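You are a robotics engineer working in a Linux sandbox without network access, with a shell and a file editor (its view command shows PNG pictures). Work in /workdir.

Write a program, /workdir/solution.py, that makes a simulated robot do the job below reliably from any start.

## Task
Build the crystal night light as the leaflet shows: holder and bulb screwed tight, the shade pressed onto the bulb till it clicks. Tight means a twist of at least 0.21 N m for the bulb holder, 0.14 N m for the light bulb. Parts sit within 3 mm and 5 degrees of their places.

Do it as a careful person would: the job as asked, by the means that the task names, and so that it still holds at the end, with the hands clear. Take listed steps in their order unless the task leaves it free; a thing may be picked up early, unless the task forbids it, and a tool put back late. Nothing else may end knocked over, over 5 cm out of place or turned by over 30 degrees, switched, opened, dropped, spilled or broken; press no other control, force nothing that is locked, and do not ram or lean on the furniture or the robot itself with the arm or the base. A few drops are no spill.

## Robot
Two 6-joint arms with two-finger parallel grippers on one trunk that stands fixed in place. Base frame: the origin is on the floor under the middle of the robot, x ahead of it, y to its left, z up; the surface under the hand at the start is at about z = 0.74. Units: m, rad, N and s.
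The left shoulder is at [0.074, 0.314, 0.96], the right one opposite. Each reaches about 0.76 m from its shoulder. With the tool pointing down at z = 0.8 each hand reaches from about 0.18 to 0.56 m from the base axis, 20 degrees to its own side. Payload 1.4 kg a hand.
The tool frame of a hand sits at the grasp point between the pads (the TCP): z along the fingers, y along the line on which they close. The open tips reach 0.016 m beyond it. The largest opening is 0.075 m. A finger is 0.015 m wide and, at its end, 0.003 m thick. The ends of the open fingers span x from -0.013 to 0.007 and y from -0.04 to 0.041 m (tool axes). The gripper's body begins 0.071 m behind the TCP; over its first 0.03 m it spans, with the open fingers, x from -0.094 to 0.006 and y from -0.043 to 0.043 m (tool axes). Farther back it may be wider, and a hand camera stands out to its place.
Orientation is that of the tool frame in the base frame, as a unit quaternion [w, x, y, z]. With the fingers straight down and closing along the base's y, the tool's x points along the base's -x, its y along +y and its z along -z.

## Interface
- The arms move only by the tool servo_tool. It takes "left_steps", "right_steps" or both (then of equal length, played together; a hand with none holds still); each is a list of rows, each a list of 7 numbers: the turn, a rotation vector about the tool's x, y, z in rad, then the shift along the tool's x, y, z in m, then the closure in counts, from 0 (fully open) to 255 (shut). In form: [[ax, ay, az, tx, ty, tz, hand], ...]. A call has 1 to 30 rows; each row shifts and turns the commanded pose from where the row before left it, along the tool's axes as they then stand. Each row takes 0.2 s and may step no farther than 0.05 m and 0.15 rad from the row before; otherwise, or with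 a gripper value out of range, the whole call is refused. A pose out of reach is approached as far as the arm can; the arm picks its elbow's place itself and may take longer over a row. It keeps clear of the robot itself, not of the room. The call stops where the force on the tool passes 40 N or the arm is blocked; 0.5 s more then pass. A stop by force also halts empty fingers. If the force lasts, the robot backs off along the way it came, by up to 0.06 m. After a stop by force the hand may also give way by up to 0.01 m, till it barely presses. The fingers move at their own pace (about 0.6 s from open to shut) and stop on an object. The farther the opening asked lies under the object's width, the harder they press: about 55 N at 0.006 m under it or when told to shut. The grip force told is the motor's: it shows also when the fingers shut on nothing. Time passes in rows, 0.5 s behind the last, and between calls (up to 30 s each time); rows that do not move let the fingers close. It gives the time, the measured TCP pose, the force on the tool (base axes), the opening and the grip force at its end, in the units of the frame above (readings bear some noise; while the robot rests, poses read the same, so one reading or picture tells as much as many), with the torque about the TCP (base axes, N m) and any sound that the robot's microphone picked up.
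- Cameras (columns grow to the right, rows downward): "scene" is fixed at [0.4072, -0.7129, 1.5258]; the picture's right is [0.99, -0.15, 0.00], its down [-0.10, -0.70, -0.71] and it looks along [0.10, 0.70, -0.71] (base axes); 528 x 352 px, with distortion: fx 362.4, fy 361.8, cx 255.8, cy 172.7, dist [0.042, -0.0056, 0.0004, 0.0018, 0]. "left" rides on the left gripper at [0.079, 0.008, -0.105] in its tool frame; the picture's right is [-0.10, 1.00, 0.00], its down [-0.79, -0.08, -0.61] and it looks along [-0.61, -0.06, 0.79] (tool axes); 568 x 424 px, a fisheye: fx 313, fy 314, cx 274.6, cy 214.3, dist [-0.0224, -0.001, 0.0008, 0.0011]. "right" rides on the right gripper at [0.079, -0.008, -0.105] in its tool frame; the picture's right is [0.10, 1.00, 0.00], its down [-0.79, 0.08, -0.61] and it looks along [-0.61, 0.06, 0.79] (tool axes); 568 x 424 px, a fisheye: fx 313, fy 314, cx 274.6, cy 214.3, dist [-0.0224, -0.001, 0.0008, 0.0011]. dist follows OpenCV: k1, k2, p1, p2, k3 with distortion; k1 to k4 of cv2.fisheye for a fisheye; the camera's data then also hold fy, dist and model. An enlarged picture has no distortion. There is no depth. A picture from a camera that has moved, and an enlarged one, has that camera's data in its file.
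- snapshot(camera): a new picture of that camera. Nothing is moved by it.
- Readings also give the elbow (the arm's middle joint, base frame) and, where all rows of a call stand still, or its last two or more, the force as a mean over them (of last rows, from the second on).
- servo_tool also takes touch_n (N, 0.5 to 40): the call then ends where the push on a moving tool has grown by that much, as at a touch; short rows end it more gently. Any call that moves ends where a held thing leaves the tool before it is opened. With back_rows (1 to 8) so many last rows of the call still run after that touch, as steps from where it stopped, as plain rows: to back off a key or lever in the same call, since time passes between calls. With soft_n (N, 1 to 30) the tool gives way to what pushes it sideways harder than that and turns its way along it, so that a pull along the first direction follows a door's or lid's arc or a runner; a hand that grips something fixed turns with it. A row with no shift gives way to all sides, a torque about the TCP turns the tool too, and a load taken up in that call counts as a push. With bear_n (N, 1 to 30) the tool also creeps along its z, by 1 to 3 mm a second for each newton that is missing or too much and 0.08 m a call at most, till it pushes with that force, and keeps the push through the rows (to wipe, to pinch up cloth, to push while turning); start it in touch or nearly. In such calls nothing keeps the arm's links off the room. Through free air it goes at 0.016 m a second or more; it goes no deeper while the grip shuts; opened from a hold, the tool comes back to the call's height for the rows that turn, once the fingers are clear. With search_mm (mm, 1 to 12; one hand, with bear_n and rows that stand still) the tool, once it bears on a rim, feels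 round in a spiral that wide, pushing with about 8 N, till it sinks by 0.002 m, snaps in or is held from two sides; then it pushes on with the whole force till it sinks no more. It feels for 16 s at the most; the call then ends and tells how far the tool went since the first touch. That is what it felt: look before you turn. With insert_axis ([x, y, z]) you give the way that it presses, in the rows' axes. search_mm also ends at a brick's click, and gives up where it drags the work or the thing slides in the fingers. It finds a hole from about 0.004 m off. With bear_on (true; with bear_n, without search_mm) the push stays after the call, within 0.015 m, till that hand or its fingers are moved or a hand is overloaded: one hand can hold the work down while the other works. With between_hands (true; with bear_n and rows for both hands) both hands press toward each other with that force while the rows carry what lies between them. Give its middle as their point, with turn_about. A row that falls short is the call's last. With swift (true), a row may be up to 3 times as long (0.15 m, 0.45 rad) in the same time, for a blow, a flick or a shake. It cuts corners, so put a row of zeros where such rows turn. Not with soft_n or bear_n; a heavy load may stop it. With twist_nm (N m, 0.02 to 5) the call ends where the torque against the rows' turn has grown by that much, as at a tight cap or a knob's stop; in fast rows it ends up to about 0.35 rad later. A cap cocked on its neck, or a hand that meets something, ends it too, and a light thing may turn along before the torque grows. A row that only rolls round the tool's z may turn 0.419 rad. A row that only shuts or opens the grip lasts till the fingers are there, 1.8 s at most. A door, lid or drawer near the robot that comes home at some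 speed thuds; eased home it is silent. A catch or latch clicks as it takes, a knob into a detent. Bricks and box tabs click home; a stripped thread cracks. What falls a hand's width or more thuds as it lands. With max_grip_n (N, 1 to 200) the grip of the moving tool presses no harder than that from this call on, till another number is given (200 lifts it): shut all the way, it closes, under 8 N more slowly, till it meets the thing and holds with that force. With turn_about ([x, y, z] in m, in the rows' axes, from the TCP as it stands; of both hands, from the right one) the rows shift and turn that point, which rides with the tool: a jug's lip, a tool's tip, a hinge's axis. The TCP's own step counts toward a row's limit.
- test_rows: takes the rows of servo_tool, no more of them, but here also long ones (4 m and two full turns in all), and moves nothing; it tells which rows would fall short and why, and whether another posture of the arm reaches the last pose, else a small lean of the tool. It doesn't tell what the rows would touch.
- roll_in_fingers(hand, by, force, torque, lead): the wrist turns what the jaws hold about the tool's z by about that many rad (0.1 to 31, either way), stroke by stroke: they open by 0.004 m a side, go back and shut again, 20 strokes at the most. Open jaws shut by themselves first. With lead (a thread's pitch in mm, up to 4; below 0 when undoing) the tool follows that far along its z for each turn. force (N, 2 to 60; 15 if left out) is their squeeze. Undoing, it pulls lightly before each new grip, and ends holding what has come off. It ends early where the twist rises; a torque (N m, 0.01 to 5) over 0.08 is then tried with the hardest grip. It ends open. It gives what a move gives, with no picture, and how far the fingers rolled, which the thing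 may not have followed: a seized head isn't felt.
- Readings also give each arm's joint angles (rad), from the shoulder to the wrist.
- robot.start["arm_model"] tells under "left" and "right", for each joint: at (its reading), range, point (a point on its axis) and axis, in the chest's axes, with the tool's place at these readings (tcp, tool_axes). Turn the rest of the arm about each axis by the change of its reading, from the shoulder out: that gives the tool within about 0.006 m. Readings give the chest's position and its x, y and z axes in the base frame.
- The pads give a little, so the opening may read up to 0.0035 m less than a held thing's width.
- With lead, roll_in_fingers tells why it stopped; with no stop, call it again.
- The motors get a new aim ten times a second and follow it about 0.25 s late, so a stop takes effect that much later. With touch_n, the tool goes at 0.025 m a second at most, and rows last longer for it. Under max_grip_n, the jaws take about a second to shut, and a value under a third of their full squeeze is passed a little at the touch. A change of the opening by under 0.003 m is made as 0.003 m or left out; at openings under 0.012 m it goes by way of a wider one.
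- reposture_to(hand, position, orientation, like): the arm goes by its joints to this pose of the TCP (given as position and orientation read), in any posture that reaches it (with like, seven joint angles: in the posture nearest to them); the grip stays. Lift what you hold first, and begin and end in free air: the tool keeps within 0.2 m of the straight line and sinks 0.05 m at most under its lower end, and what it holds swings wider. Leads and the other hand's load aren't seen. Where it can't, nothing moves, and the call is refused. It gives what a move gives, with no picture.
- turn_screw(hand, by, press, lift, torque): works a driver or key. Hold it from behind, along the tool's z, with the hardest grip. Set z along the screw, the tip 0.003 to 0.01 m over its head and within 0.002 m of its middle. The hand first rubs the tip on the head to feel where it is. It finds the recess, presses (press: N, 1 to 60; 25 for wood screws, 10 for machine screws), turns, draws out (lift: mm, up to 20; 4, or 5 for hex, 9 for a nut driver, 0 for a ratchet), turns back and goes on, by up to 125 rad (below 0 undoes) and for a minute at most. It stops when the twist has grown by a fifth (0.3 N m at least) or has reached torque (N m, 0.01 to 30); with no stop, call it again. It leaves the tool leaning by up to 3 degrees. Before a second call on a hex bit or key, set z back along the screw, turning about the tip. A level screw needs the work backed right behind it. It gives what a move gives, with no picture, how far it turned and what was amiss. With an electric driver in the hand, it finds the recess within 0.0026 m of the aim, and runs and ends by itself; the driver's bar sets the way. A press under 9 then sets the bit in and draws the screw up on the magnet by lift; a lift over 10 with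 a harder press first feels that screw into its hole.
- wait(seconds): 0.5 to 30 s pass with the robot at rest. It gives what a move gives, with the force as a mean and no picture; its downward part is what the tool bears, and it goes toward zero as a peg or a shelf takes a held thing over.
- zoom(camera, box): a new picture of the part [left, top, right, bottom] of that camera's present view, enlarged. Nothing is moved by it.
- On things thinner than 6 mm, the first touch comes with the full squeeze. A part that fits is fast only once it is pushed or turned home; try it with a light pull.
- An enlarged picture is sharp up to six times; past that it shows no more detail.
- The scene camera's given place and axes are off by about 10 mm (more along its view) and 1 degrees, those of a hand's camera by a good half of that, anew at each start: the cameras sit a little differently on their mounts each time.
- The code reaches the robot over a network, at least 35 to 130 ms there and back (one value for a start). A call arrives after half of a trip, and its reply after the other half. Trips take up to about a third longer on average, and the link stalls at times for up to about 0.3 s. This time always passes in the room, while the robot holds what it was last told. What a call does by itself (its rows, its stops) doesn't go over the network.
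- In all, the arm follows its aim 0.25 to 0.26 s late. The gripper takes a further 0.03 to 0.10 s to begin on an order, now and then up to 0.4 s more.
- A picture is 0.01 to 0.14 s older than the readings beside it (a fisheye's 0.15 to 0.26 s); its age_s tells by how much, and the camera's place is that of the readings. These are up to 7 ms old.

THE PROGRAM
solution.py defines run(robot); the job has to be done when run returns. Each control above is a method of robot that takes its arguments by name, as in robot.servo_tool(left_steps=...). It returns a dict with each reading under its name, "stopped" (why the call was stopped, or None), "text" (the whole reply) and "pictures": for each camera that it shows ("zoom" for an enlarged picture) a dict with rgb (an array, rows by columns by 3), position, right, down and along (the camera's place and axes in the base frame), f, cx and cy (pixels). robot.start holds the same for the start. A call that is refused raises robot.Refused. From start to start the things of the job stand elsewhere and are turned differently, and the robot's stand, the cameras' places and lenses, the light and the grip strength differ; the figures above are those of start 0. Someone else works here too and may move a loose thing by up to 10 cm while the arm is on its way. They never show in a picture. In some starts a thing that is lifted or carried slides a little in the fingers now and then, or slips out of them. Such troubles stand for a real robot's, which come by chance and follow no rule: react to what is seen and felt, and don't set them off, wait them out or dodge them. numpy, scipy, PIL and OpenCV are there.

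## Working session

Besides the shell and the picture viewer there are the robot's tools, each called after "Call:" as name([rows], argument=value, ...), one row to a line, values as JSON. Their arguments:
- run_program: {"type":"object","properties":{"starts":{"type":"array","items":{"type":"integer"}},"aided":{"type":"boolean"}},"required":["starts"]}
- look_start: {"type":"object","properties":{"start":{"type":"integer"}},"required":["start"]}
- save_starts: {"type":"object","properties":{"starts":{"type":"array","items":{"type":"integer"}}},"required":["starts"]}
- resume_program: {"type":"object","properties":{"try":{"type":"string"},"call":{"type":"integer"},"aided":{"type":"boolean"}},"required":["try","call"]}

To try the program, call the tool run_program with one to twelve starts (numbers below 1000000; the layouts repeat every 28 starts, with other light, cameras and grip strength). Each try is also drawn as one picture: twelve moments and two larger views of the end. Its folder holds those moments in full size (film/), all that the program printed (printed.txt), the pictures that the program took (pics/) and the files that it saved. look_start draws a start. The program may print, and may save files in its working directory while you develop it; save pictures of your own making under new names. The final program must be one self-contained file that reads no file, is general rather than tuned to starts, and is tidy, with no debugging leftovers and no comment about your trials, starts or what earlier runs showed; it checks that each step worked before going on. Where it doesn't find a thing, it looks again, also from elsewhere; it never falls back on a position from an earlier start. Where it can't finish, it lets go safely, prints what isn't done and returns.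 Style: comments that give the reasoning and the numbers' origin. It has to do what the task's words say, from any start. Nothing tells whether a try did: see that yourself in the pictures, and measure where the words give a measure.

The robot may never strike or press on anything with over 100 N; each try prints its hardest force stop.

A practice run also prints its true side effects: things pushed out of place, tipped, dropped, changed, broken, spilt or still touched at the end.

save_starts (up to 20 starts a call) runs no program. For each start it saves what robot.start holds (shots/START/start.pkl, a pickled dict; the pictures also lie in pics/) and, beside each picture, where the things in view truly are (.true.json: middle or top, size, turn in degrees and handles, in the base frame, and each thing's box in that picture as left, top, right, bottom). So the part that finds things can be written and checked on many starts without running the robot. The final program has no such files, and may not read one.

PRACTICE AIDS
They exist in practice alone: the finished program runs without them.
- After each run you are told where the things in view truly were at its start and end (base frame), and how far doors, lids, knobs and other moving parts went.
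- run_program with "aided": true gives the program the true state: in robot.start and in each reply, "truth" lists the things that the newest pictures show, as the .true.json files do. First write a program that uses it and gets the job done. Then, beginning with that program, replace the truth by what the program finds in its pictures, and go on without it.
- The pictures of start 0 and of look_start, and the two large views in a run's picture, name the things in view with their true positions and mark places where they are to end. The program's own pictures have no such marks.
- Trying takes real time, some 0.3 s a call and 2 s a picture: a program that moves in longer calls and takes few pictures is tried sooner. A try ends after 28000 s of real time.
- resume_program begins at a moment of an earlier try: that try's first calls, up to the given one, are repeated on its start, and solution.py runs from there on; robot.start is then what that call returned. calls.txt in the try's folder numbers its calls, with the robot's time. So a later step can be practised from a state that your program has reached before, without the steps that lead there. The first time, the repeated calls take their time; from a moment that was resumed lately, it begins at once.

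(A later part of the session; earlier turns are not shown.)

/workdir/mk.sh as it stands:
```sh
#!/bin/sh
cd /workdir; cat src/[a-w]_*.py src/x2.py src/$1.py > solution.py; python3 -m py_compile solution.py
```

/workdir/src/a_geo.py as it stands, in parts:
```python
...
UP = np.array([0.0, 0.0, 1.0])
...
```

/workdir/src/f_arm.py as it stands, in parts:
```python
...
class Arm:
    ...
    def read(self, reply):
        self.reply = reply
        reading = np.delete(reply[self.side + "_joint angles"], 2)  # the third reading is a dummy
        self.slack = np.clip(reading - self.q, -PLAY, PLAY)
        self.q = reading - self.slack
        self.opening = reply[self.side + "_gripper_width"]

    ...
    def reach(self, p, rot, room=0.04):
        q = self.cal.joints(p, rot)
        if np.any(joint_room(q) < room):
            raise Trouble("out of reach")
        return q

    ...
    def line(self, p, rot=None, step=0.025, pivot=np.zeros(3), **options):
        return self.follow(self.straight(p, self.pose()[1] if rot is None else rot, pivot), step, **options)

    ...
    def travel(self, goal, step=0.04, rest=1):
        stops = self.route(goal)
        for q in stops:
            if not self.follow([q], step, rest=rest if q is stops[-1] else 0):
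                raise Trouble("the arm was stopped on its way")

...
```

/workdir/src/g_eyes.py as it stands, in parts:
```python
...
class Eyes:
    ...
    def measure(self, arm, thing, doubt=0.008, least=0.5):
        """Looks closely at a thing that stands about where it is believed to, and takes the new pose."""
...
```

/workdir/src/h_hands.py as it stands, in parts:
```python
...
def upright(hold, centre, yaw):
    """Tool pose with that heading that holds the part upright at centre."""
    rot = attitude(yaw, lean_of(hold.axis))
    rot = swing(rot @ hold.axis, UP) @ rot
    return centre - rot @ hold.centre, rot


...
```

```bash
cd /workdir && cat src/g_eyes.py src/h_hands.py src/i_build.py
```

```text
# ----------------------------------------------------------------------------------------------
# Close looks: at the fingertips, at a thing whose place is about known, at what the hand holds
# ----------------------------------------------------------------------------------------------
class Eyes:
    def __init__(self, robot):
        self.robot, self.room = robot, Room()
        self.left, self.right = Arm(robot, "left", self.room), Arm(robot, "right", self.room)
        self.left.other, self.right.other = self.right, self.left
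        self.marks = 0

    def say(self, *words):
        pass

    def show(self, view, fits, *words):
        pass

    def new_mark(self, thing):
        """Gives a thing a new name for the calibration, with the height that it must stand at."""
        self.marks += 1
        if thing.shape is FOOT:
            thing.mark = (self.marks, TABLE, 0.0005)
        elif abs(thing.axis[2]) > np.cos(4 * DEG):
            thing.mark = (self.marks, self.room.level(thing.centre) + thing.shape.depth(UP), 0.001)
        else:
            thing.mark = (self.marks, TABLE + BOARD / 2 + thing.shape.depth(thing.axis), 0.005)

    def find_fingertips(self, arm):
        """Tells the calibration in which directions the camera sees the ends of its own fingers."""
        found = []
        for sign in (-1, 1):
            corner = Fingertip.CORNER + [0, sign * arm.opening / 2, 0]
            p, rot = arm.pose()
            view = arm.zoom(p + rot @ (corner - [0.005, 0, 0.008]), 0.032)
            (p, rot), view.tool = view.tool, None
            fit = self.match(view, Fingertip(rot, sign), p + rot @ corner, [UP], 0.022, 1e-4)
            self.show(view, [fit], "tip", rot.T @ (fit.centre - p - rot @ corner) * 1000)
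            if fit.score < 0.8:
                return
            found.append((corner, unit(fit.centre - view.eye) @ view.axes))
        arm.cal.tips += found

    def screen(self, arm, view, point, size, skip):
        """Notes in the view which things may hide some of the ball of that size round the point."""
        things = dict(self.room.things)
        if arm.held:
            p, rot = view.tool
            things[arm.held.thing.shape] = Thing(arm.held.thing.shape, p + rot @ arm.held.centre, rot @ arm.held.axis)
        sight = np.linspace(view.eye, point, 30)
        view.screens = [t for s, t in things.items() if s is not skip and t.distance(sight).min() < size]

    def match(self, view, shape, centre, axes, doubt, lean=0.15):
        """The best fit of a part that lies within doubt (m) of centre with one of those axes."""
        d = centre - view.eye
        steps = int(doubt / norm(d) / 0.05 + 0.5)
        poses = [(centre + d * 0.05 * k, a) for k in sorted(range(-steps, steps + 1), key=abs) for a in axes]
        fits = [refine(view, f, max(doubt / 2, 0.002), lean) for f in search(view, shape, poses, doubt)]
        return max(fits, key=lambda f: f.score * min(1, f.shown / 0.6), default=Fit(shape, centre, axes[0]))

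    def measure(self, arm, thing, doubt=0.008, least=0.5):
        """Looks closely at a thing that stands about where it is believed to, and takes the new pose."""
        shape = thing.shape
        size = shape.radius if shape is FOOT else shape.reach
        view = arm.zoom(thing.centre, 1.1 * size + doubt)
        self.screen(arm, view, thing.centre, size, shape)
        fit = self.match(view, shape, thing.centre, [thing.axis], doubt, 0.03 if shape is FOOT else 0.15)
        self.show(view, [fit], "measure", (fit.centre - thing.centre) * 1000, angle(fit.axis, thing.axis) / DEG)
        if fit.score < least or fit.shown < 0.35:
            raise Lost(shape)
        if thing.mark:
            arm.cal.note(view, fit, thing.mark)
        thing.centre = fit.centre
        if shape is not FOOT:
            thing.axis = fit.axis
        return fit

    def find_rod(self, arm, tip, doubt):
        """The place of the rod's tip."""
        view = arm.zoom(tip - 0.014 * UP, 0.022 + doubt)
        self.screen(arm, view, tip, 0.04, FOOT)
        fit = self.match(view, ROD, tip, [UP], doubt, 0.02)
        # The long shaft fits at any height, so try several for the tip.
        starts = [Fit(ROD, np.r_[fit.centre[:2], tip[2] + dz], UP) for dz in (-0.003, -0.0015, 0, 0.0015, 0.003)]
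        fit = max([fit] + [refine(view, f, 0.003, 0.02) for f in starts], key=lambda f: f.score)
        self.show(view, [fit], "rod", (fit.centre - tip) * 1000, fit.axis)
        if fit.score < 0.65:
            raise Lost(FOOT)
        return fit.centre

    def check_hold(self, arm, doubt=0.005):
        """Measures how the part sits in the fingers; gives how far it has shifted there."""
        hold, (p, rot) = arm.held, arm.pose()
        shape = hold.thing.shape
        if abs(arm.opening - GRIPS[shape].width + 0.001) > 0.0035:
            raise Lost(shape)
        view = arm.zoom(p + rot @ hold.centre, 1.1 * shape.reach + doubt)
        p, rot = view.tool
        axes = [rot @ turn([0, a, 0]) @ hold.axis for a in (0, -0.15, 0.15)]
        fit = self.match(view, shape, p + rot @ hold.centre, axes, doubt)
        centre, axis = rot.T @ (fit.centre - p), rot.T @ fit.axis
        self.show(view, [fit], "hold", (centre - hold.centre) * 1000, angle(axis, hold.axis) / DEG, centre * 1000, lean_of(axis) / DEG, axis[1] / DEG)
        if fit.score < 0.4:
            raise Trouble("the %s is not seen in the fingers" % shape.name)
        shift, hold.centre, hold.axis = norm(centre - hold.centre), centre, axis
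        return shift


# ----------------------------------------------------------------------------------------------
# Taking things and putting them down
# ----------------------------------------------------------------------------------------------
class Grip:
    """How a part is taken: where on its axis (m), how wide it is there, how hard (N), and at
    which leans of the fingers against its axis (degrees) it can go on the lamp."""

    def __init__(self, place, width, force, leans, either_end=False):
        self.place, self.width, self.force, self.either_end = place, width, force, either_end
        self.leans = np.array(leans) * DEG


GRIPS = {
    COLLAR: Grip(0.0, 0.034, 14, (20, 70)),
    LARGE_BALL: Grip(0.0, 0.046, 14, (20, 80), True),
    BEAD: Grip(0.001, 0.024, 12, (20, 80), True),
    SMALL_BALL: Grip(0.0, 0.037, 12, (20, 90), True),
    DISH: Grip(0.004, 0.022, 14, (20, 60)),
    SLEEVE: Grip(0.004, 0.022, 12, (20, 110), True),
    HOLDER: Grip(0.003, 0.030, 15, (25, 100)),
    BULB: Grip(0.0142, 0.0418, 12, (25, 100)),
    SHADE: Grip(0.040, 0.011, 30, (40, 70)),
    FOOT: Grip(0.06, 0.010, 50, (20, 90)),
}
# Where on the pads (x, z) the part may sit, from the safest place to the corner of the fingers.
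SEATS = np.array([(-2, 0, 4), (-1, 0, 8), (0, 0, 10), (0.8, 0, 11.5), (1.4, 0, 12.5), (2, 0, 13.4)]) * 1e-3


class Grasp:
    def __init__(self, p, rot, opening, hold, cost):
        self.p, self.rot, self.opening, self.hold, self.cost = p, rot, opening, hold, cost


def lean_of(axis):
    """Angle between a part's axis (tool axes) and the fingers, positive away from the camera."""
    return np.arctan2(-axis[..., 0], -axis[..., 2])


def upright(hold, centre, yaw):
    """Tool pose with that heading that holds the part upright at centre."""
    rot = attitude(yaw, lean_of(hold.axis))
    rot = swing(rot @ hold.axis, UP) @ rot
    return centre - rot @ hold.centre, rot


class Hands(Eyes):
    def grasps(self, arm, thing, leans):
        """The ways to take a thing at such leans that are in reach and clear of the rest, cheapest first."""
        shape, grip = thing.shape, GRIPS[thing.shape]
        opening = min(WIDEST, grip.width + 0.014)
        ends = [thing.axis, -thing.axis] if grip.either_end else [thing.axis]
        yaws = np.array([turn(UP * a) for a in np.arange(0, 360, 10) * DEG])
        local = (yaws[:, None] @ np.array([attitude(0, a) for a in np.arange(*leans, 5 * DEG)])).reshape(-1, 3, 3)
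        rot = np.concatenate([np.c_[np.array(across(a)).T, a] @ local for a in ends])
        axis = np.repeat(ends, len(local), 0)
        keep = (rot[:, 2, 2] < 0.05) & (np.abs(rot[:, 2, 1]) < 0.3) & (joint_room(arm.cal.joints(thing.centre, rot)) > -0.1)
        i, k = np.repeat(np.flatnonzero(keep), len(SEATS)), np.tile(np.arange(len(SEATS)), keep.sum())
        rot, axis = rot[i], axis[i]
        p = thing.centre + axis * grip.place - np.einsum("nij,nj->ni", rot, SEATS[k])
        q = arm.cal.joints(p, rot)
        room = np.minimum(joint_room(q), joint_room(arm.cal.joints(p + 0.045 * UP, rot)))
        rot, axis, p, q, room, k = (a[room > 0.08] for a in (rot, axis, p, q, room, k))
        if not len(q):
            return []
        centres, radii = arm.spheres(q, opening, load=False)
        tips = np.r_[TIPS, np.zeros(len(radii) - len(TIPS), bool)]
        floor = self.room.floor_distance(centres) - radii
        others = self.room.distance(centres, [shape]) - radii
        itself = (thing.distance(centres) - radii).min(1)
        low, near, far = floor[:, tips].min(1), others[:, tips].min(1), np.minimum(floor, others)[:, ~tips].min(1)
        ok = (low > 0.0008) & (near > 0.001) & (far > 0.004) & (itself > 0.001)
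        cost = (0.25 * k + np.clip(0.0025 - low, 0, 1) * 300 + np.clip(0.006 - near, 0, 1) * 400
                + np.clip(0.02 - far, 0, 1) * 100 + np.clip(0.4 - room, 0, 1) * 4 + 4 * np.abs(rot[:, 2, 1])
                + 0.3 * np.abs(q[:, 5]))
        return [Grasp(p[n], rot[n], opening, Hold(thing, rot[n].T @ (thing.centre - p[n]), rot[n].T @ axis[n]), cost[n])
                for n in np.argsort(cost) if ok[n]]

    def take(self, arm, grasp):
        """Goes over the thing, looks at it on the way down, grips it and lifts it."""
        thing, rot = grasp.hold.thing, grasp.rot
        arm.closure = closure_for(grasp.opening)
        arm.travel(arm.reach(grasp.p + 0.045 * UP, rot), rest=2)
        sign = np.sign(thing.axis @ rot @ grasp.hold.axis)
        for height, doubt in ((0.016, 0.01), (0.004, 0.004)):
            self.measure(arm, thing, doubt)
            arm.line(thing.centre - rot @ grasp.hold.centre + height * UP, rot, 0.012)
        self.measure(arm, thing, 0.003)
        p = thing.centre - rot @ grasp.hold.centre
        n = arm.nudges
        self.say("at grasp", arm.settle(p, rot, grasp.hold.centre, 0.0012, 0.0009, 0.035), arm.nudges - n, (arm.pose()[0] - p) * 1000)
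        arm.grip(0, GRIPS[thing.shape].force)
        p, rot = arm.pose()
        centre = rot.T @ (thing.centre - p)
        arm.held, thing.mark = Hold(thing, centre * [1, 0, 1], unit(rot.T @ thing.axis * sign * [1, 0, 1])), None
        self.say("gripped", arm.opening, arm.reply[arm.side + "_grasp_force"], centre * 1000, grasp.hold.centre * 1000)
        arm.line(p + 0.04 * UP, rot, rest=2)
        self.check_hold(arm)

    def let_go(self, arm):
        hold, (p, rot) = arm.held, arm.pose()
        hold.thing.centre, hold.thing.axis = p + rot @ hold.centre, rot @ hold.axis
        arm.grip(min(WIDEST, GRIPS[hold.thing.shape].width + 0.014))
        arm.held = None


# ----------------------------------------------------------------------------------------------
# Building the lamp
# ----------------------------------------------------------------------------------------------
def seat_height(shape):
    """Height of a part's middle over the table in the finished lamp."""
    return DOME + sum(s.top - s.bottom for s in STACK[:STACK.index(shape)]) - shape.bottom


def pivoted(hold, by):
    return Hold(hold.thing, hold.centre, turn([0, by, 0]) @ hold.axis)


def pivot_needed(hold, depth):
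    """How far the hand has to lean over so that a rod that deep through the part misses the gripper."""
    for by in np.arange(0, 60, 1) * DEG:
        rod = hold.centre + np.linspace(0, depth, 30)[:, None] * pivoted(hold, by).axis
        if np.min(np.linalg.norm(rod[:, None] - BODY[:, :3], axis=2) - BODY[:, 3]) > 0.015:
            return by
    return by


class Builder(Hands):
    def way_down(self, arm, hold):
        """The heading at which a part goes down the rod best, and how far over its seat it must be let go."""
        shape, foot = hold.thing.shape, self.room.things[FOOT].centre
        seat = seat_height(shape)
        late = pivoted(hold, pivot_needed(hold, ROD_TOP - seat))
        gaps, best = np.array([0.002, 0.012, 0.022, 0.035]), (np.inf, 0, 0)
        before, arm.held = arm.held, Hold(hold.thing, np.zeros(3), UP)
        for yaw in arm.heading(foot) + np.arange(-70, 71, 10) * DEG:
            top = arm.cal.joints(*upright(hold, foot + (ROD_TOP + 0.025 - shape.bottom) * UP, yaw))
            p, rot = upright(late, foot + seat * UP, yaw)
            q = arm.cal.joints(p + gaps[:, None] * UP, np.array([rot] * len(gaps)))
            room = min(joint_room(top), joint_room(q).min())
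            if room > 0.06:
                clear = arm.clearance(q, GRIPS[shape].width + 0.014, [FOOT] + STACK[:STACK.index(shape)], load=False)
                cost = np.where(clear > 0.005, gaps * 60 + np.clip(0.02 - clear, 0, 1) * 50, np.inf)
                cost += np.clip(0.35 - room, 0, 1) * 4 + 0.5 * abs(yaw - arm.heading(foot))
                best = min(best, (cost.min(), yaw, gaps[cost.argmin()]))
        arm.held = before
        return best

    def thread(self, arm):
        """Slips the part in the hand over the rod and guides it down to its seat."""
        hold, foot = arm.held, self.room.things[FOOT]
        shape = hold.thing.shape
        cost, yaw, gap = self.way_down(arm, hold)
        self.say("way", cost, (yaw - arm.heading(foot.centre)) / DEG, gap)
        tip = foot.centre + ROD_TOP * UP

        def over(height):
            return upright(hold, tip + (height - shape.bottom) * UP, yaw)

        arm.travel(arm.reach(*over(0.025)), rest=2)
        self.check_hold(arm)
        tip = self.find_rod(arm, tip, 0.01)
        arm.line(*over(0.014), 0.012)
        arm.settle(*over(0.012), hold.centre, 0.0015, 0.003)
        self.check_hold(arm, 0.003)
        tip = self.find_rod(arm, tip, 0.003)
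        for height in (0.005, -0.004):
            n = arm.nudges
            self.say("  step", height, arm.settle(*over(height), hold.centre + shape.bottom * hold.axis, 0.0008, 0.002, 0.04), arm.nudges - n, (arm.pose()[0] + arm.pose()[1] @ (hold.centre + shape.bottom * hold.axis) - tip - height * UP) * 1000)
        self.truth(shape, FOOT)
        seat = seat_height(shape) + gap - ROD_TOP + shape.bottom
        by = pivot_needed(hold, ROD_TOP - seat_height(shape))
        for height in (-0.015, max(seat, shape.bottom - 0.05)):
            arm.line(*over(height), 0.008)
            self.say("  down", height, (arm.pose()[0] - over(height)[0]) * 1000, arm.reply[arm.side + "_contact_force"])
        self.check_hold(arm, 0.003)
        if by:
            arm.grip(0, 6)
            hold.axis = pivoted(hold, by).axis
            arm.line(*over(height), 0.02, hold.centre, swing_step=0.05)
            self.say("  pivot", by / DEG, (arm.pose()[0] - over(height)[0]) * 1000, arm.opening)
            self.check_hold(arm)
            self.truth(shape, FOOT)
        arm.line(*over(seat), 0.012)
        self.say("  seat", (arm.pose()[0] - over(seat)[0]) * 1000, arm.reply[arm.side + "_contact_force"], arm.opening)
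        self.let_go(arm)
        hold.thing.centre, hold.thing.axis = tip + (seat_height(shape) - ROD_TOP) * UP, UP
        p, rot = arm.pose()
        arm.line(p - (shape.radius + 0.022) * unit(flat(rot[:, 2])) + 0.012 * UP, rot, rest=2)
        self.measure(arm, hold.thing)
        self.truth(shape, FOOT)
```

```bash
cd /workdir && cat src/x2.py src/e12.py src/e13.py src/e6.py; cat dev.py
```

```text
# ---- development harness ----
import pickle,time,traceback
np.set_printoptions(precision=2,suppress=True,linewidth=200)
F=open('log.txt','w');IMS=[];DATA=[]
SH={s.name:s for s in [COLLAR,LARGE_BALL,BEAD,SMALL_BALL,DISH,SLEEVE,HOLDER,BULB,FOOT,SHADE]}
def axes_all(tilts,step=20):
    return [leaning(t*DEG,a) for t in tilts for a in np.arange(0,2*np.pi,2*np.pi/max(1,int(360*np.sin(t*DEG)/step)))]
def fmt(w): return '%.4g'%w if isinstance(w,(float,np.floating)) else str(w)
class Dev(Builder):
    def now(s): return max(s.left.reply['time'],s.right.reply['time'])
    def say(s,*w): print('%.0f'%s.now(),*map(fmt,w),file=F,flush=True)
    def truth(s,*shapes):
        r=max((s.left.reply,s.right.reply),key=lambda r:r['time'])
        s.say('   TRUTH',*['%s %s t%d y%d;'%(t['name'][-6:],t['centre'],t['tilt'],t['yaw']) for t in r.get('truth',[]) if SH.get(t['name']) in shapes])
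    def show(s,v,fits,*w,quiet=False):
        n=len(IMS);quiet or s.say('#%d'%n,*[f.shape.name[-6:]+' %.2f/%.2f'%(f.score,f.shown) for f in fits[:3]],*w)
        im=np.clip(v.rgb,0,255).astype(np.uint8).copy()
        DATA.append((n,w[0] if w else '',cv2.imencode('.png',im)[1],dict(f=v.f,c=v.c,k=v.k,eye=v.eye,axes=v.axes,q=v.q,tool=v.tool,opening=v.opening),[(f.shape.name,f.centre,f.axis,f.score) for f in fits]))
        for f,col in zip(fits,[(255,0,0),(0,255,0),(0,255,255),(255,0,255)]*9):
            for p in v.lines(f.shape,f.centre,f.axis,7/v.scale(f.centre))[3]:
                if np.abs(p).max()<5000: cv2.circle(im,tuple(int(x) for x in np.round(p*16)),14,col,-1,cv2.LINE_AA,4)
        cv2.putText(im,'%d %s %s'%(n,w[0] if w else '',' '.join('%.2f'%f.score for f in fits[:3])),(5,24),0,.8,(255,255,0),2,cv2.LINE_AA)
        cv2.imwrite('d%03d.jpg'%n,im[...,::-1]);IMS.append(n)
    def peek(s,arm,tag,c=None,r=.06): s.show(arm.snapshot() if c is None else arm.zoom(c,r),[],tag)
    def from_truth(s):
        T={t['name']:t for t in s.robot.start['truth']};s.T=T
        for n,t in sorted(T.items(),key=lambda x:'board' not in x[0]):
            c=np.array(t['centre'])
            if 'board' in n: s.room.boards.append(Box([*c[:2],.744],[.12,.13,.004],t['yaw']*DEG))
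            if n in SH:
                if SH[n] is FOOT:c[2]=TABLE
                th=Thing(SH[n],c,UP);th.tilt=t['tilt'] if 4<t['tilt']<170 else 0
                if th.tilt: th.axis=leaning(th.tilt*DEG,0)
                s.new_mark(th);s.room.things[SH[n]]=th
    def dev_survey(s,arm):
        m=MIRROR[arm.side];views=[];known=set();foot=s.room.things[FOOT]
        mine=[t for t in s.room.things.values() if t.shape is FOOT or (t.shape in STACK)==(arm.side=='left')]
        for i,(x,y,z,yaw,lean) in enumerate([(.26,.3,.99,0,0),(.42,.3,.98,0,5),(.38,.25,.98,70,0),(.36,.38,.98,-80,0),(.32,.15,.99,-45,10),(.3,.3,.9,-25,25),(.36,.36,.88,-60,35)]):
            try: arm.travel(arm.reach(np.array([x,y,z])*m,attitude(yaw*DEG*m[1],lean*DEG)),rest=2)
            except Trouble as e: s.say('skip',i,e);continue
            v=arm.snapshot();views.append(v);fits=[]
            for t in mine:
                if not v.usable(v.project(t.centre)) or v.covered(t.centre): continue
                A=axes_all([t.tilt],15) if t.tilt and t.shape not in known else [t.axis]
                f=s.match(v,t.shape,t.centre,A,.035 if i<2 else .015,.15)
                if f.score>.5 and f.shown>.6:
                    if t.tilt and t.shape not in known:
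                        z=arm.zoom(f.centre,t.shape.reach*1.5);g=s.match(z,t.shape,f.centre,axes_all([t.tilt],8),.008);s.show(z,[g],'tilt');t.axis=g.axis;known.add(t.shape)
                    arm.cal.note(v,f,t.mark);fits.append(f)
            s.show(v,fits,'survey',quiet=True)
            if not arm.cal.tips: s.find_fingertips(arm)
            if arm.cal.sightings:
                P=arm.cal.solve()
                for t in mine: t.centre=P.get(t.mark,t.centre)
        s.say(arm.cal.x[:6]/DEG,arm.cal.x[6:12]*1000,arm.cal.x[12:]/DEG)
        for t in mine:
            s.say(t.shape.name,(t.centre-s.T[t.shape.name]['centre'])*1000+[0,0,98*(t.shape is FOOT)])
            if t.shape is not FOOT: t.centre[2]=s.T[t.shape.name]['centre'][2]
    def extra(s,arm):
        return [k+':'+str(v)[:200] for k,v in arm.reply.items() if not k.startswith(('left_','right_','chest')) and k not in ('text','time','truth','pictures') and v not in (None,{})]
    def retruth(s):
        for t in s.robot.snapshot(camera='scene')['truth']:
            th=s.room.things.get(SH.get(t['name']))
            if th and th.mark and norm(flat(th.centre-t['centre']))>.012:
                s.say('MOVED',t['name']);th.centre[:2]=t['centre'][:2];s.new_mark(th)
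    def save(s,name='state'):
        pickle.dump(([(t.shape.name,t.centre,t.axis,t.mark) for t in s.room.things.values()],[(b.centre,b.half,b.axes) for b in s.room.boards],
          [(a.cal.__dict__,a.command,a.closure,a.q,a.held and (a.held.thing.shape.name,a.held.centre,a.held.axis)) for a in (s.left,s.right)],s.marks),open(name+'.pkl','wb'))
    def restore(s,path):
        T,B,A,s.marks=pickle.load(open('/workdir/runs/'+path+'.pkl','rb'))
        for n,c,a,m in T: s.room.things[SH[n]]=Thing(SH[n],c,a);s.room.things[SH[n]].mark=m
        for c,h,a in B: s.room.boards.append(Box(c,h));s.room.boards[-1].axes=a
        for a,(cal,c,cl,q,h) in zip((s.left,s.right),A):
            a.cal.__dict__=cal;a.command,a.closure,a.q=c,cl,q;a.held=h and Hold(s.room.things[SH[h[0]]],h[1],h[2])
    def park(s,arm):
        m=MIRROR[arm.side];arm.travel(arm.reach(np.array([.25,.52,1.0])*m,attitude(.8*m[1],.5)))
MOVES=[];_send=Arm.send
def send(s,commands,rest=1,**o):
    q0,c0=s.q,s.command;ok=_send(s,commands,rest,**o);MOVES.append(dict(side=s.side,t=s.reply['time'],q0=q0,c0=c0,q=s.q,c=s.command,n=len(commands),rest=rest,goal=getattr(s,'goal',None),ok=ok,held=s.held is not None,F=s.reply[s.side+'_contact_force'],T=s.reply[s.side+'_torque']));s.goal=None
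    if not ok: print('  STOP',s.reply['text'][:300].replace('\n',' ') if not s.reply['stopped'] else s.reply['stopped'],file=F,flush=True)
    return ok
Arm.send=send;_follow=Arm.follow
def follow(s,path,*a,**o): s.goal=path[-1];return _follow(s,path,*a,**o)
Arm.follow=follow
def run(robot):
    if 'left' not in robot.start.get('pictures',{}): robot.start['pictures']={k:robot.snapshot(camera=k)['pictures'][k] for k in ('left','right')}
    j=Dev(robot)
    try: experiment(j)
    except Exception: print(traceback.format_exc()[-1500:],file=F,flush=True)
    pickle.dump(DATA,open('data.pkl','wb'));pickle.dump(MOVES,open('moves.pkl','wb'))
def experiment(j):
    j.restore('019_start19/state');R=j.right;shape=HOLDER;t=j.room.things[shape];foot=j.room.things[FOOT]
    G=j.grasps(R,t,GRIPS[shape].leans);g=min(G,key=lambda g:g.cost+abs(lean_of(g.hold.axis)-1.1));j.say('===',len(G),g.cost,lean_of(g.hold.axis)/DEG)
    j.take(R,g);h=R.held;tip=foot.centre+ROD_TOP*UP;y0=R.heading(tip);pt=lambda:h.centre+shape.bottom*h.axis
    ys=[y for y in y0+np.arange(-100,101,5)*DEG if joint_room(R.cal.joints(*upright(h,tip+.03*UP,y)))>.08];j.say('yaws',(ys[0]-y0)/DEG,(ys[-1]-y0)/DEG)
    hi,lo=min(ys[-1],y0+60*DEG),max(ys[0],y0-60*DEG)
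    over=lambda z,y:upright(h,tip+(z-shape.bottom)*UP,y)
    R.travel(R.reach(*over(.025,hi)),rest=2);j.check_hold(R)
    def rod():
        v=R.zoom(tip-.014*UP,.035);j.screen(R,v,tip,.04,SLEEVE);sl=j.room.things[SLEEVE];f=j.match(v,SLEEVE,tip-.032*UP,[UP],.012,.02);j.show(v,[f],'sleeve',(f.centre+.032*UP-tip)*1000);return f.centre+.032*UP
    tip=rod();R.line(*over(.012,hi),.012);R.settle(*over(.01,hi),pt(),.0015,.003,.015);j.check_hold(R,.003);tip=rod()
    def state(tag):
        p,rot=R.pose();j.say(tag,(p+rot@pt()-tip)*1000,'F',R.reply['right_contact_force'],'T',R.reply['right_torque'],R.opening,[k+':'+str(v) for k,v in R.reply.items() if 'sound' in k or 'hear' in k]);j.peek(R,tag,tip,.04);j.truth(shape,FOOT)
    for z in (.004,-.002): R.settle(*over(z,hi),pt(),.0008,.0015,.015,5);state('z')
    R.line(*over(-.007,hi),.004);state('press');j.save('s1')
    z=-.006
    for k in range(4):
        R.line(*over(z,lo),.03,h.centre,swing_step=.08,twist_nm=.15);state('stroke')
        z=(R.pose()[0]+R.pose()[1]@pt()-tip)[2]
        R.grip(.044);R.line(*over(z,hi),.04,h.centre);j.peek(R,'open',tip,.04);j.truth(shape,FOOT);R.settle(*over(z,hi),pt(),.001,.0015,.02,4);R.grip(0,15);z-=.002
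    j.save()
def experiment(j):
    j.restore('020_start19/s1');R=j.right;shape=HOLDER;t=j.room.things[shape];h=R.held
    p,rot=R.pose();c=p+rot@h.centre;y0=R.heading(c)
    j.let_go(R);t.axis=UP;R.line(p-.05*rot[:,2],rest=2);j.measure(R,t);j.truth(shape,FOOT)
    h=Hold(t,np.array([0,0,.008]),attitude(0,35*DEG).T@UP)
    ys=[y for y in y0+np.arange(-100,101,5)*DEG if joint_room(R.cal.joints(*upright(h,t.centre+.01*UP,y)))>.08];j.say('yaws',(ys[0]-y0)/DEG,(ys[-1]-y0)/DEG)
    hi,lo=min(ys[-1],y0+60*DEG),max(ys[0],y0-60*DEG)
    R.closure=closure_for(.05);R.travel(R.reach(*upright(h,t.centre+.035*UP,hi)),rest=2);j.measure(R,t);R.line(*upright(h,t.centre,hi),.015)
    for k in range(16):
        j.measure(R,t,.006);c=t.centre;R.settle(*upright(h,c,hi),h.centre,.001,.002,.025,5);R.grip(0,12)
        ok=R.line(*upright(h,c-.002*UP,lo),.03,h.centre,swing_step=.1,twist_nm=.12);p,rot=R.pose()
        j.say('stroke',k,ok,(p+rot@h.centre-c)*1000,np.arctan2(-rot[1,0],-rot[0,0])/DEG-lo/DEG,'F',R.reply['right_contact_force'],'T',R.reply['right_torque'],j.extra(R));j.truth(shape,FOOT)
        if not ok: j.save('tight%d'%k)
        R.grip(.05);R.line(*upright(h,c,hi),.04,h.centre,rest=2)
        if not ok and k>5: break
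    j.say([x for x in R.reply['truth'] if 'holder' in x['name']]);j.save()
def experiment(j):
    j.from_truth();L=j.left;j.park(j.right);j.dev_survey(L)
    for shape in STACK:
        j.retruth();t=j.room.things[shape];G=j.grasps(L,t,GRIPS[shape].leans)
        W={}
        for g in G:
            k=round(lean_of(g.hold.axis)/DEG)
            if k not in W: W[k]=j.way_down(L,g.hold)[0]
            g.cost+=W[k]+abs(k-45)*DEG
        g=min(G,key=lambda g:g.cost);j.say('=== grasp',shape.name,len(G),g.cost,lean_of(g.hold.axis)/DEG,g.hold.centre*1000)
        j.take(L,g)
        try: j.thread(L)
        except Lost as e:
            if e.shape is not FOOT: raise
            j.retruth();j.thread(L)
    j.park(L)
    j.retruth();R=j.right;j.dev_survey(R);j.park(R);j.save()
import pickle,glob,os,time,sys
for f in sorted(glob.glob('/workdir/src/[a-w]_*.py')): exec(open(f).read())
np.set_printoptions(precision=2,suppress=True,linewidth=170)
def draw(v,fits,text='',size=None,crop=None):
    im=np.clip(v.rgb,0,255).astype(np.uint8).copy()
    for f,col in zip(fits,[(255,0,0),(0,255,0),(0,255,255),(255,0,255)]*9):
        _,_,w,u,n=v.lines(f.shape,f.centre,f.axis,5/v.scale(f.centre))
        for p in u:
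            if np.abs(p).max()<5000: cv2.circle(im,tuple(int(x) for x in np.round(p*16)),8,col,-1,cv2.LINE_AA,4)
    if crop:
        f=fits[0];c=v.project(f.centre);r=f.shape.reach*v.scale(f.centre)*crop
        k=(size or 400)/2/r;im=cv2.warpAffine(im,np.float32([[k,0,k*(r-c[0])],[0,k,k*(r-c[1])]]),(size or 400,)*2,flags=cv2.INTER_CUBIC)
    elif size: im=cv2.resize(im,(size,int(size*im.shape[0]/im.shape[1])),interpolation=cv2.INTER_AREA)
    for i,t in enumerate(text.split('\n')): cv2.putText(im,t,(3,12+13*i),0,.42,(255,255,0),1,cv2.LINE_AA)
    return im
def sheet(ims,out,cols):
    h=max(i.shape[0] for i in ims);w=max(i.shape[1] for i in ims);M=np.zeros((h*((len(ims)+cols-1)//cols),w*cols,3),np.uint8)
    for k,i in enumerate(ims): M[k//cols*h:k//cols*h+i.shape[0],k%cols*w:k%cols*w+i.shape[1]]=i
    cv2.imwrite('/workdir/v/'+out,M[...,::-1])
SH={s.name:s for s in [COLLAR,LARGE_BALL,BEAD,SMALL_BALL,DISH,SLEEVE,HOLDER,BULB,FOOT,SHADE]}
def axes_all(tilts,step=20):
    return [leaning(t*DEG,a) for t in tilts for a in np.arange(0,2*np.pi,2*np.pi/max(1,int(360*np.sin(t*DEG)/step)))]
def load(run):
    out=[]
    for n,tag,png,d,fits in pickle.load(open(f'/workdir/runs/{run}/data.pkl','rb')):
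        out.append((n,tag,png,d,fits))
    return out
def mkview(e):
    n,tag,png,d,fits=e
    pic=dict(rgb=cv2.imdecode(png,1),f=d['f'][0],fy=d['f'][1],cx=d['c'][0],cy=d['c'][1])
    if d['k'] is not None: pic.update(model='fisheye',dist=d['k'])
    v=View(pic,d['eye'],d['axes']);v.q,v.tool,v.opening=d['q'],d['tool'],d['opening'];return v
SH['rod']=ROD
```

Call:
resume_program(try="020_start19", call=303, aided=true)

```text
start 19: the program ran to its end; ended at 337 s after 3 calls; force stops 0; side effects: none; picture: runs/021_start19/film.png
truly, at the start (base frame, m): night light foot middle [0.42, 0.024, 0.838], turned 45.0 degrees; bronze collar middle [0.533, 0.413, 0.751], turned -98.0 degrees; large crystal ball middle [0.284, 0.37, 0.769], turned 177.0 degrees; brass bead middle [0.428, 0.474, 0.746], turned -15.0 degrees; small crystal ball middle [0.501, 0.273, 0.764], turned 1.0 degrees; drip dish middle [0.385, 0.339, 0.759], turned -121.0 degrees; candle sleeve middle [0.413, 0.226, 0.767], turned 69.0 degrees; bulb holder middle [0.449, -0.145, 0.763], turned -100.0 degrees; light bulb middle [0.289, -0.176, 0.764], turned -59.0 degrees; small lampshade middle [0.434, -0.317, 0.795], turned -70.0 degrees; crystal ball board middle [0.405, 0.309, 0.749], turned -83.0 degrees; lampshade board middle [0.389, -0.208, 0.751], turned -96.0 degrees; folded blue t-shirt middle [0.415, -0.66, 0.771], turned -89.0 degrees; folded blue t-shirt middle [0.425, -0.655, 0.75], turned -91.0 degrees
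truly, at the end (base frame, m): night light foot middle [0.42, 0.024, 0.838], turned 45.0 degrees; large crystal ball middle [0.42, 0.025, 0.797], turned 61.0 degrees; brass bead middle [0.42, 0.024, 0.824], turned -83.0 degrees; small crystal ball middle [0.42, 0.025, 0.846], turned -35.0 degrees; drip dish middle [0.42, 0.024, 0.874], turned -143.0 degrees; candle sleeve middle [0.42, 0.024, 0.904], turned 32.0 degrees; bulb holder middle [0.42, 0.024, 0.948], turned -71.0 degrees; light bulb middle [0.289, -0.176, 0.764], turned -59.0 degrees; small lampshade middle [0.434, -0.317, 0.795], turned -70.0 degrees; lampshade board middle [0.389, -0.208, 0.751], turned -96.0 degrees; crystal ball board middle [0.405, 0.309, 0.749], turned -83.0 degrees; night light leaflet middle [0.767, 0.047, 0.873], turned -76.0 degrees
```

```bash
cd /workdir && cat runs/021_start19/log.txt; ls runs/021_start19; cat runs/021_start19/calls.txt | tail -5
```

```text
Traceback (most recent call last):
  File "solution.py", line 1255, in run
    try: experiment(j)
         ~~~~~~~~~~^^^
  File "solution.py", line 1261, in experiment
    j.let_go(R);t.axis=UP;R.line(p-.05*rot[:,2],rest=2);j.measure(R,t);j.truth(shape,FOOT)
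                          ~~~~~~^^^^^^^^^^^^^^^^^^^^^^^
  File "solution.py", line 734, in line
    return self.follow(self.straight(p, self.pose()[1] if rot is None else rot, pivot), step, **options)
                       ~~~~~~~~~~~~~^^^^^^^^^^^^^^^^^^^^^^^^^^^^^^^^^^^^^^^^^^^^^^^^^^
  File "solution.py", line 731, in straight
    return self.reach(a + share[:, None] * (b - a) - rots @ pivot, rots, 0.0)
           ~~~~~~~~~~^^^^^^^^^^^^^^^^^^^^^^^^^^^^^^^^^^^^^^^^^^^^^^^^^^^^^^^^
  File "solution.py", line 688, in reach
    raise Trouble("out of reach")
<run_path>.Trouble: out of reach

calls.txt
data.pkl
film
film.png
log.txt
moves.pkl
pics
printed.txt
solution.py
302 335.8 s servo_tool
303 335.9 s zoom
304 335.9 s snapshot
305 336.0 s snapshot
306 337.0 s servo_tool
```

```bash
cd /workdir && sed -i 's/R.line(p-.05\*rot\[:,2\],rest=2);j.measure(R,t);/R.line(p+.045*UP,rest=2);/' src/e13.py && ./mk.sh e13
```

```text
(no output)
```

Call:
resume_program(try="020_start19", call=303, aided=true)

```text
start 19: the program ran to its end; ended at 339 s after 4 calls; force stops 0; side effects: none; picture: runs/022_start19/film.png
truly, at the start (base frame, m): night light foot middle [0.42, 0.024, 0.838], turned 45.0 degrees; bronze collar middle [0.533, 0.413, 0.751], turned -98.0 degrees; large crystal ball middle [0.284, 0.37, 0.769], turned 177.0 degrees; brass bead middle [0.428, 0.474, 0.746], turned -15.0 degrees; small crystal ball middle [0.501, 0.273, 0.764], turned 1.0 degrees; drip dish middle [0.385, 0.339, 0.759], turned -121.0 degrees; candle sleeve middle [0.413, 0.226, 0.767], turned 69.0 degrees; bulb holder middle [0.449, -0.145, 0.763], turned -100.0 degrees; light bulb middle [0.289, -0.176, 0.764], turned -59.0 degrees; small lampshade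 middle [0.434, -0.317, 0.795], turned -70.0 degrees; crystal ball board middle [0.405, 0.309, 0.749], turned -83.0 degrees; lampshade board middle [0.389, -0.208, 0.751], turned -96.0 degrees; folded blue t-shirt middle [0.415, -0.66, 0.771], turned -89.0 degrees; folded blue t-shirt middle [0.425, -0.655, 0.75], turned -91.0 degrees
truly, at the end (base frame, m): night light foot middle [0.42, 0.024, 0.838], turned 45.0 degrees; large crystal ball middle [0.42, 0.025, 0.797], turned 61.0 degrees; drip dish middle [0.42, 0.024, 0.874], turned -143.0 degrees; candle sleeve middle [0.42, 0.024, 0.904], turned 32.0 degrees; bulb holder middle [0.42, 0.024, 0.948], turned -71.0 degrees; light bulb middle [0.289, -0.176, 0.764], turned -59.0 degrees; small lampshade middle [0.434, -0.317, 0.795], turned -70.0 degrees; lampshade board middle [0.389, -0.208, 0.751], turned -96.0 degrees; crystal ball board middle [0.405, 0.309, 0.749], turned -83.0 degrees; night light leaflet middle [0.767, 0.047, 0.873], turned -76.0 degrees
```

```bash
cd /workdir && cat runs/022_start19/log.txt
```

```text
339    TRUTH t foot [0.42, 0.024, 0.838] t0 y45; holder [0.42, 0.024, 0.948] t0 y-71;
339 yaws -65 60
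Traceback (most recent call last):
  File "solution.py", line 1255, in run
    try: experiment(j)
         ~~~~~~~~~~^^^
  File "solution.py", line 1265, in experiment
    R.closure=closure_for(.05);R.travel(R.reach(*upright(h,t.centre+.035*UP,hi)),rest=2);j.measure(R,t);R.line(*upright(h,t.centre,hi),.015)
                                        ~~~~~~~^^^^^^^^^^^^^^^^^^^^^^^^^^^^^^^^^
  File "solution.py", line 688, in reach
    raise Trouble("out of reach")
<run_path>.Trouble: out of reach
```

```bash
cd /workdir && python3 - <<'E'
s=open('src/e13.py').read()
s=s.replace("R.travel(R.reach(*upright(h,t.centre+.035*UP,hi)),rest=2);j.measure(R,t);R.line(*upright(h,t.centre,hi),.015)","R.travel(R.reach(*upright(h,t.centre+.03*UP,y0)),rest=2);j.measure(R,t);R.line(*upright(h,t.centre,y0),.015);R.line(*upright(h,t.centre,hi),.04,h.centre,rest=2)")
open('src/e13.py','w').write(s)
E
./mk.sh e13
```

```text
(no output)
```

Call:
resume_program(try="020_start19", call=303, aided=true)

```text
start 19: the program ran to its end; ended at 575 s after 100 calls; force stops 0; side effects: none; picture: runs/023_start19/film.png
truly, at the start (base frame, m): night light foot middle [0.42, 0.024, 0.838], turned 45.0 degrees; bronze collar middle [0.533, 0.413, 0.751], turned -98.0 degrees; large crystal ball middle [0.284, 0.37, 0.769], turned 177.0 degrees; brass bead middle [0.428, 0.474, 0.746], turned -15.0 degrees; small crystal ball middle [0.501, 0.273, 0.764], turned 1.0 degrees; drip dish middle [0.385, 0.339, 0.759], turned -121.0 degrees; candle sleeve middle [0.413, 0.226, 0.767], turned 69.0 degrees; bulb holder middle [0.449, -0.145, 0.763], turned -100.0 degrees; light bulb middle [0.289, -0.176, 0.764], turned -59.0 degrees; small lampshade middle [0.434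, -0.317, 0.795], turned -70.0 degrees; crystal ball board middle [0.405, 0.309, 0.749], turned -83.0 degrees; lampshade board middle [0.389, -0.208, 0.751], turned -96.0 degrees; folded blue t-shirt middle [0.415, -0.66, 0.771], turned -89.0 degrees; folded blue t-shirt middle [0.425, -0.655, 0.75], turned -91.0 degrees
truly, at the end (base frame, m): night light foot middle [0.418, 0.026, 0.838], turned 38.0 degrees; bronze collar middle [0.418, 0.026, 0.77], turned -150.0 degrees; large crystal ball middle [0.418, 0.027, 0.797], turned 54.0 degrees; brass bead middle [0.418, 0.026, 0.824], turned -90.0 degrees; small crystal ball middle [0.418, 0.027, 0.846], turned -43.0 degrees; drip dish middle [0.418, 0.026, 0.874], turned -151.0 degrees; candle sleeve middle [0.418, 0.026, 0.904], turned 24.0 degrees; bulb holder middle [0.418, 0.026, 0.942], turned -75.0 degrees; light bulb middle [0.289, -0.176, 0.764], turned -59.0 degrees; small lampshade middle [0.434, -0.317, 0.795], turned -70.0 degrees; lampshade board middle [0.389, -0.208, 0.751], turned -96.0 degrees; crystal ball board middle [0.405, 0.309, 0.749], turned -83.0 degrees; night light leaflet middle [0.767, 0.047, 0.873], turned -76.0 degrees
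```

```bash
cd /workdir && cat runs/023_start19/log.txt | cut -c1-420
```

```text
339    TRUTH t foot [0.42, 0.024, 0.838] t0 y45; holder [0.42, 0.024, 0.948] t0 y-71;
339 yaws -65 60
343 #0 holder 0.74/1.00 measure [ 0.65 -1.43  0.96] 0.7703
348 #1 holder 0.75/1.00 measure [1.73 2.13 1.95] 0.4021
360 stroke 0 True [-3.21  0.49 -3.38] 0.7751 F [-2.5, -4.2, 1.0] T [0.03, 0.08, 0.06] ["right joints allow a turn about the tool's z of:[0.873, -3.142]"]
360    TRUTH t foot [0.42, 0.024, 0.838] t0 y45; holder [0.42, 0.024, 0.947] t0 y170;
366 #2 holder 0.73/1.00 measure [-0.71 -0.21 -0.73] 0.2074
378 stroke 1 True [-2.57  0.82 -4.03] 0.4531 F [-4.6, -3.1, -0.1] T [0.13, 0.03, 0.07] ["right joints allow a turn about the tool's z of:[0.873, -3.142]"]
378    TRUTH t foot [0.42, 0.024, 0.838] t0 y45; holder [0.42, 0.024, 0.947] t0 y51;
383 #3 holder 0.72/1.00 measure [ 0.21  0.32 -0.66] 0.05613
397 stroke 2 True [-2.7  -0.01 -2.32] 0.6266 F [-2.5, -3.8, -1.4] T [0.06, 0.07, 0.1] ["right joints allow a turn about the tool's z of:[0.873, -3.142]"]
397    TRUTH t foot [0.42, 0.024, 0.838] t0 y45; holder [0.42, 0.024, 0.946] t0 y-68;
402 #4 holder 0.74/1.00 measure [-0.12 -0.49 -0.5 ] 0.1085
418 stroke 3 True [-1.78  0.66 -2.1 ] 0.7597 F [-2.5, -3.9, -0.4] T [0.0, 0.07, 0.06] ["right joints allow a turn about the tool's z of:[0.873, -3.142]"]
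418    TRUTH t foot [0.42, 0.024, 0.838] t0 y44; holder [0.42, 0.024, 0.946] t0 y173;
423 #5 holder 0.72/1.00 measure [-0.46 -0.09 -1.08] 0.2788
434 stroke 4 True [-1.34 -0.12 -1.72] 0.6031 F [-2.6, -3.6, -0.1] T [-0.01, 0.1, 0.06] ["right joints allow a turn about the tool's z of:[0.873, -3.142]"]
434    TRUTH t foot [0.42, 0.024, 0.838] t0 y44; holder [0.42, 0.024, 0.945] t0 y55;
439 #6 holder 0.75/1.00 measure [ 0.1  -0.71  0.3 ] 0.2355
452 stroke 5 True [-2.47  0.7  -1.08] 1.073 F [-2.3, -3.0, 0.1] T [-0.03, 0.07, 0.07] ["right joints allow a turn about the tool's z of:[0.873, -3.142]"]
452    TRUTH t foot [0.42, 0.024, 0.838] t0 y44; holder [0.42, 0.024, 0.945] t0 y-63;
457 #7 holder 0.74/1.00 measure [ 0.61  0.34 -0.73] 0.1448
470 stroke 6 True [-3.22  0.67 -0.87] 1.177 F [-3.4, -3.0, -0.2] T [-0.02, 0.12, 0.04] ["right joints allow a turn about the tool's z of:[0.873, -3.142]"]
470    TRUTH t foot [0.42, 0.024, 0.838] t0 y44; holder [0.42, 0.024, 0.944] t0 y179;
475 #8 holder 0.75/1.00 measure [-0.12  0.38 -0.71] 0.09767
488 stroke 7 True [-1.54 -0.51 -2.25] 0.8016 F [-3.7, -3.4, 0.2] T [0.15, 0.04, 0.04] ["right joints allow a turn about the tool's z of:[0.873, -3.142]"]
488    TRUTH t foot [0.42, 0.024, 0.838] t0 y43; holder [0.42, 0.024, 0.944] t0 y59;
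494 #9 holder 0.74/1.00 measure [-0.19 -0.65 -0.05] 0.1989
505 stroke 8 True [-3.48  0.48 -4.11] 1.086 F [-2.9, -2.8, 0.5] T [0.04, 0.09, 0.04] ["right joints allow a turn about the tool's z of:[0.873, -3.142]"]
505    TRUTH t foot [0.42, 0.023, 0.838] t0 y43; holder [0.42, 0.023, 0.943] t0 y-60;
510 #10 holder 0.74/1.00 measure [ 0.15  0.29 -0.57] 0.1996
523 stroke 9 True [-1.43 -0.22 -1.66] 0.903 F [-4.1, -4.5, -0.5] T [0.15, -0.04, 0.06] ["right joints allow a turn about the tool's z of:[0.873, -3.142]"]
523    TRUTH t foot [0.42, 0.023, 0.838] t0 y43; holder [0.42, 0.023, 0.943] t0 y-180;
528 #11 holder 0.77/1.00 measure [-0.41 -0.33 -0.21] 0.2302
540 stroke 10 True [-2.95  0.81 -2.47] 1.017 F [-2.2, -4.1, 0.1] T [0.04, 0.07, 0.08] ["right joints allow a turn about the tool's z of:[0.873, -3.142]"]
540    TRUTH t foot [0.42, 0.023, 0.838] t0 y43; holder [0.42, 0.023, 0.942] t0 y61;
545 #12 holder 0.71/1.00 measure [ 0.03 -0.16 -0.56] 0.04094
557 stroke 11 True [-2.7   2.6  -3.04] 1.798 F [-2.6, -2.3, -0.8] T [-0.03, 0.08, 0.11] ["right joints allow a turn about the tool's z of:[0.873, -3.142]"]
557    TRUTH t foot [0.418, 0.026, 0.838] t0 y38; holder [0.418, 0.026, 0.942] t0 y-58;
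562 #13 holder 0.73/1.00 measure [-2.19  2.53 -1.16] 0.2289
  STOP stopped in row 4 (right hand): the torque grew by the amount asked; the commanded pose is now the measured one
573 stroke 12 False [ 0.15 -2.66  4.03] 104.5 F [-1.3, -0.4, 0.9] T [-0.02, 0.07, -0.13] ['stopped:stopped in row 4 (right hand): the torque grew by the amount asked; the commanded pose is now the measured one', "right joints allow a turn about the tool's z of:[2.967, -1.222]", 'stopped in row 4 (right hand):the torque grew by the amount asked; the commanded pose is now the measured one']
573    TRUTH t foot [0.418, 0.026, 0.838] t0 y38; holder [0.418, 0.026, 0.942] t0 y-75;
575 [{'name': 'bulb holder', 'centre': [0.418, 0.026, 0.942], 'size': [0.03, 0.03, 0.038], 'yaw': -75.0, 'tilt': 0, 'foot_top_z': [0.923, 0.961]}]
```

```bash
cd /workdir && tail -12 runs/023_start19/calls.txt; ls runs/023_start19/*.pkl
```

```text
392 557.9 s servo_tool
393 562.1 s servo_tool
394 562.1 s zoom
395 563.5 s servo_tool
396 564.6 s servo_tool
397 566.4 s servo_tool
398 567.6 s servo_tool
399 568.7 s servo_tool
400 570.9 s servo_tool
401 572.6 s servo_tool
402 573.5 s servo_tool
403 575.1 s servo_tool
runs/023_start19/data.pkl
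runs/023_start19/moves.pkl
runs/023_start19/state.pkl
runs/023_start19/tight12.pkl
```

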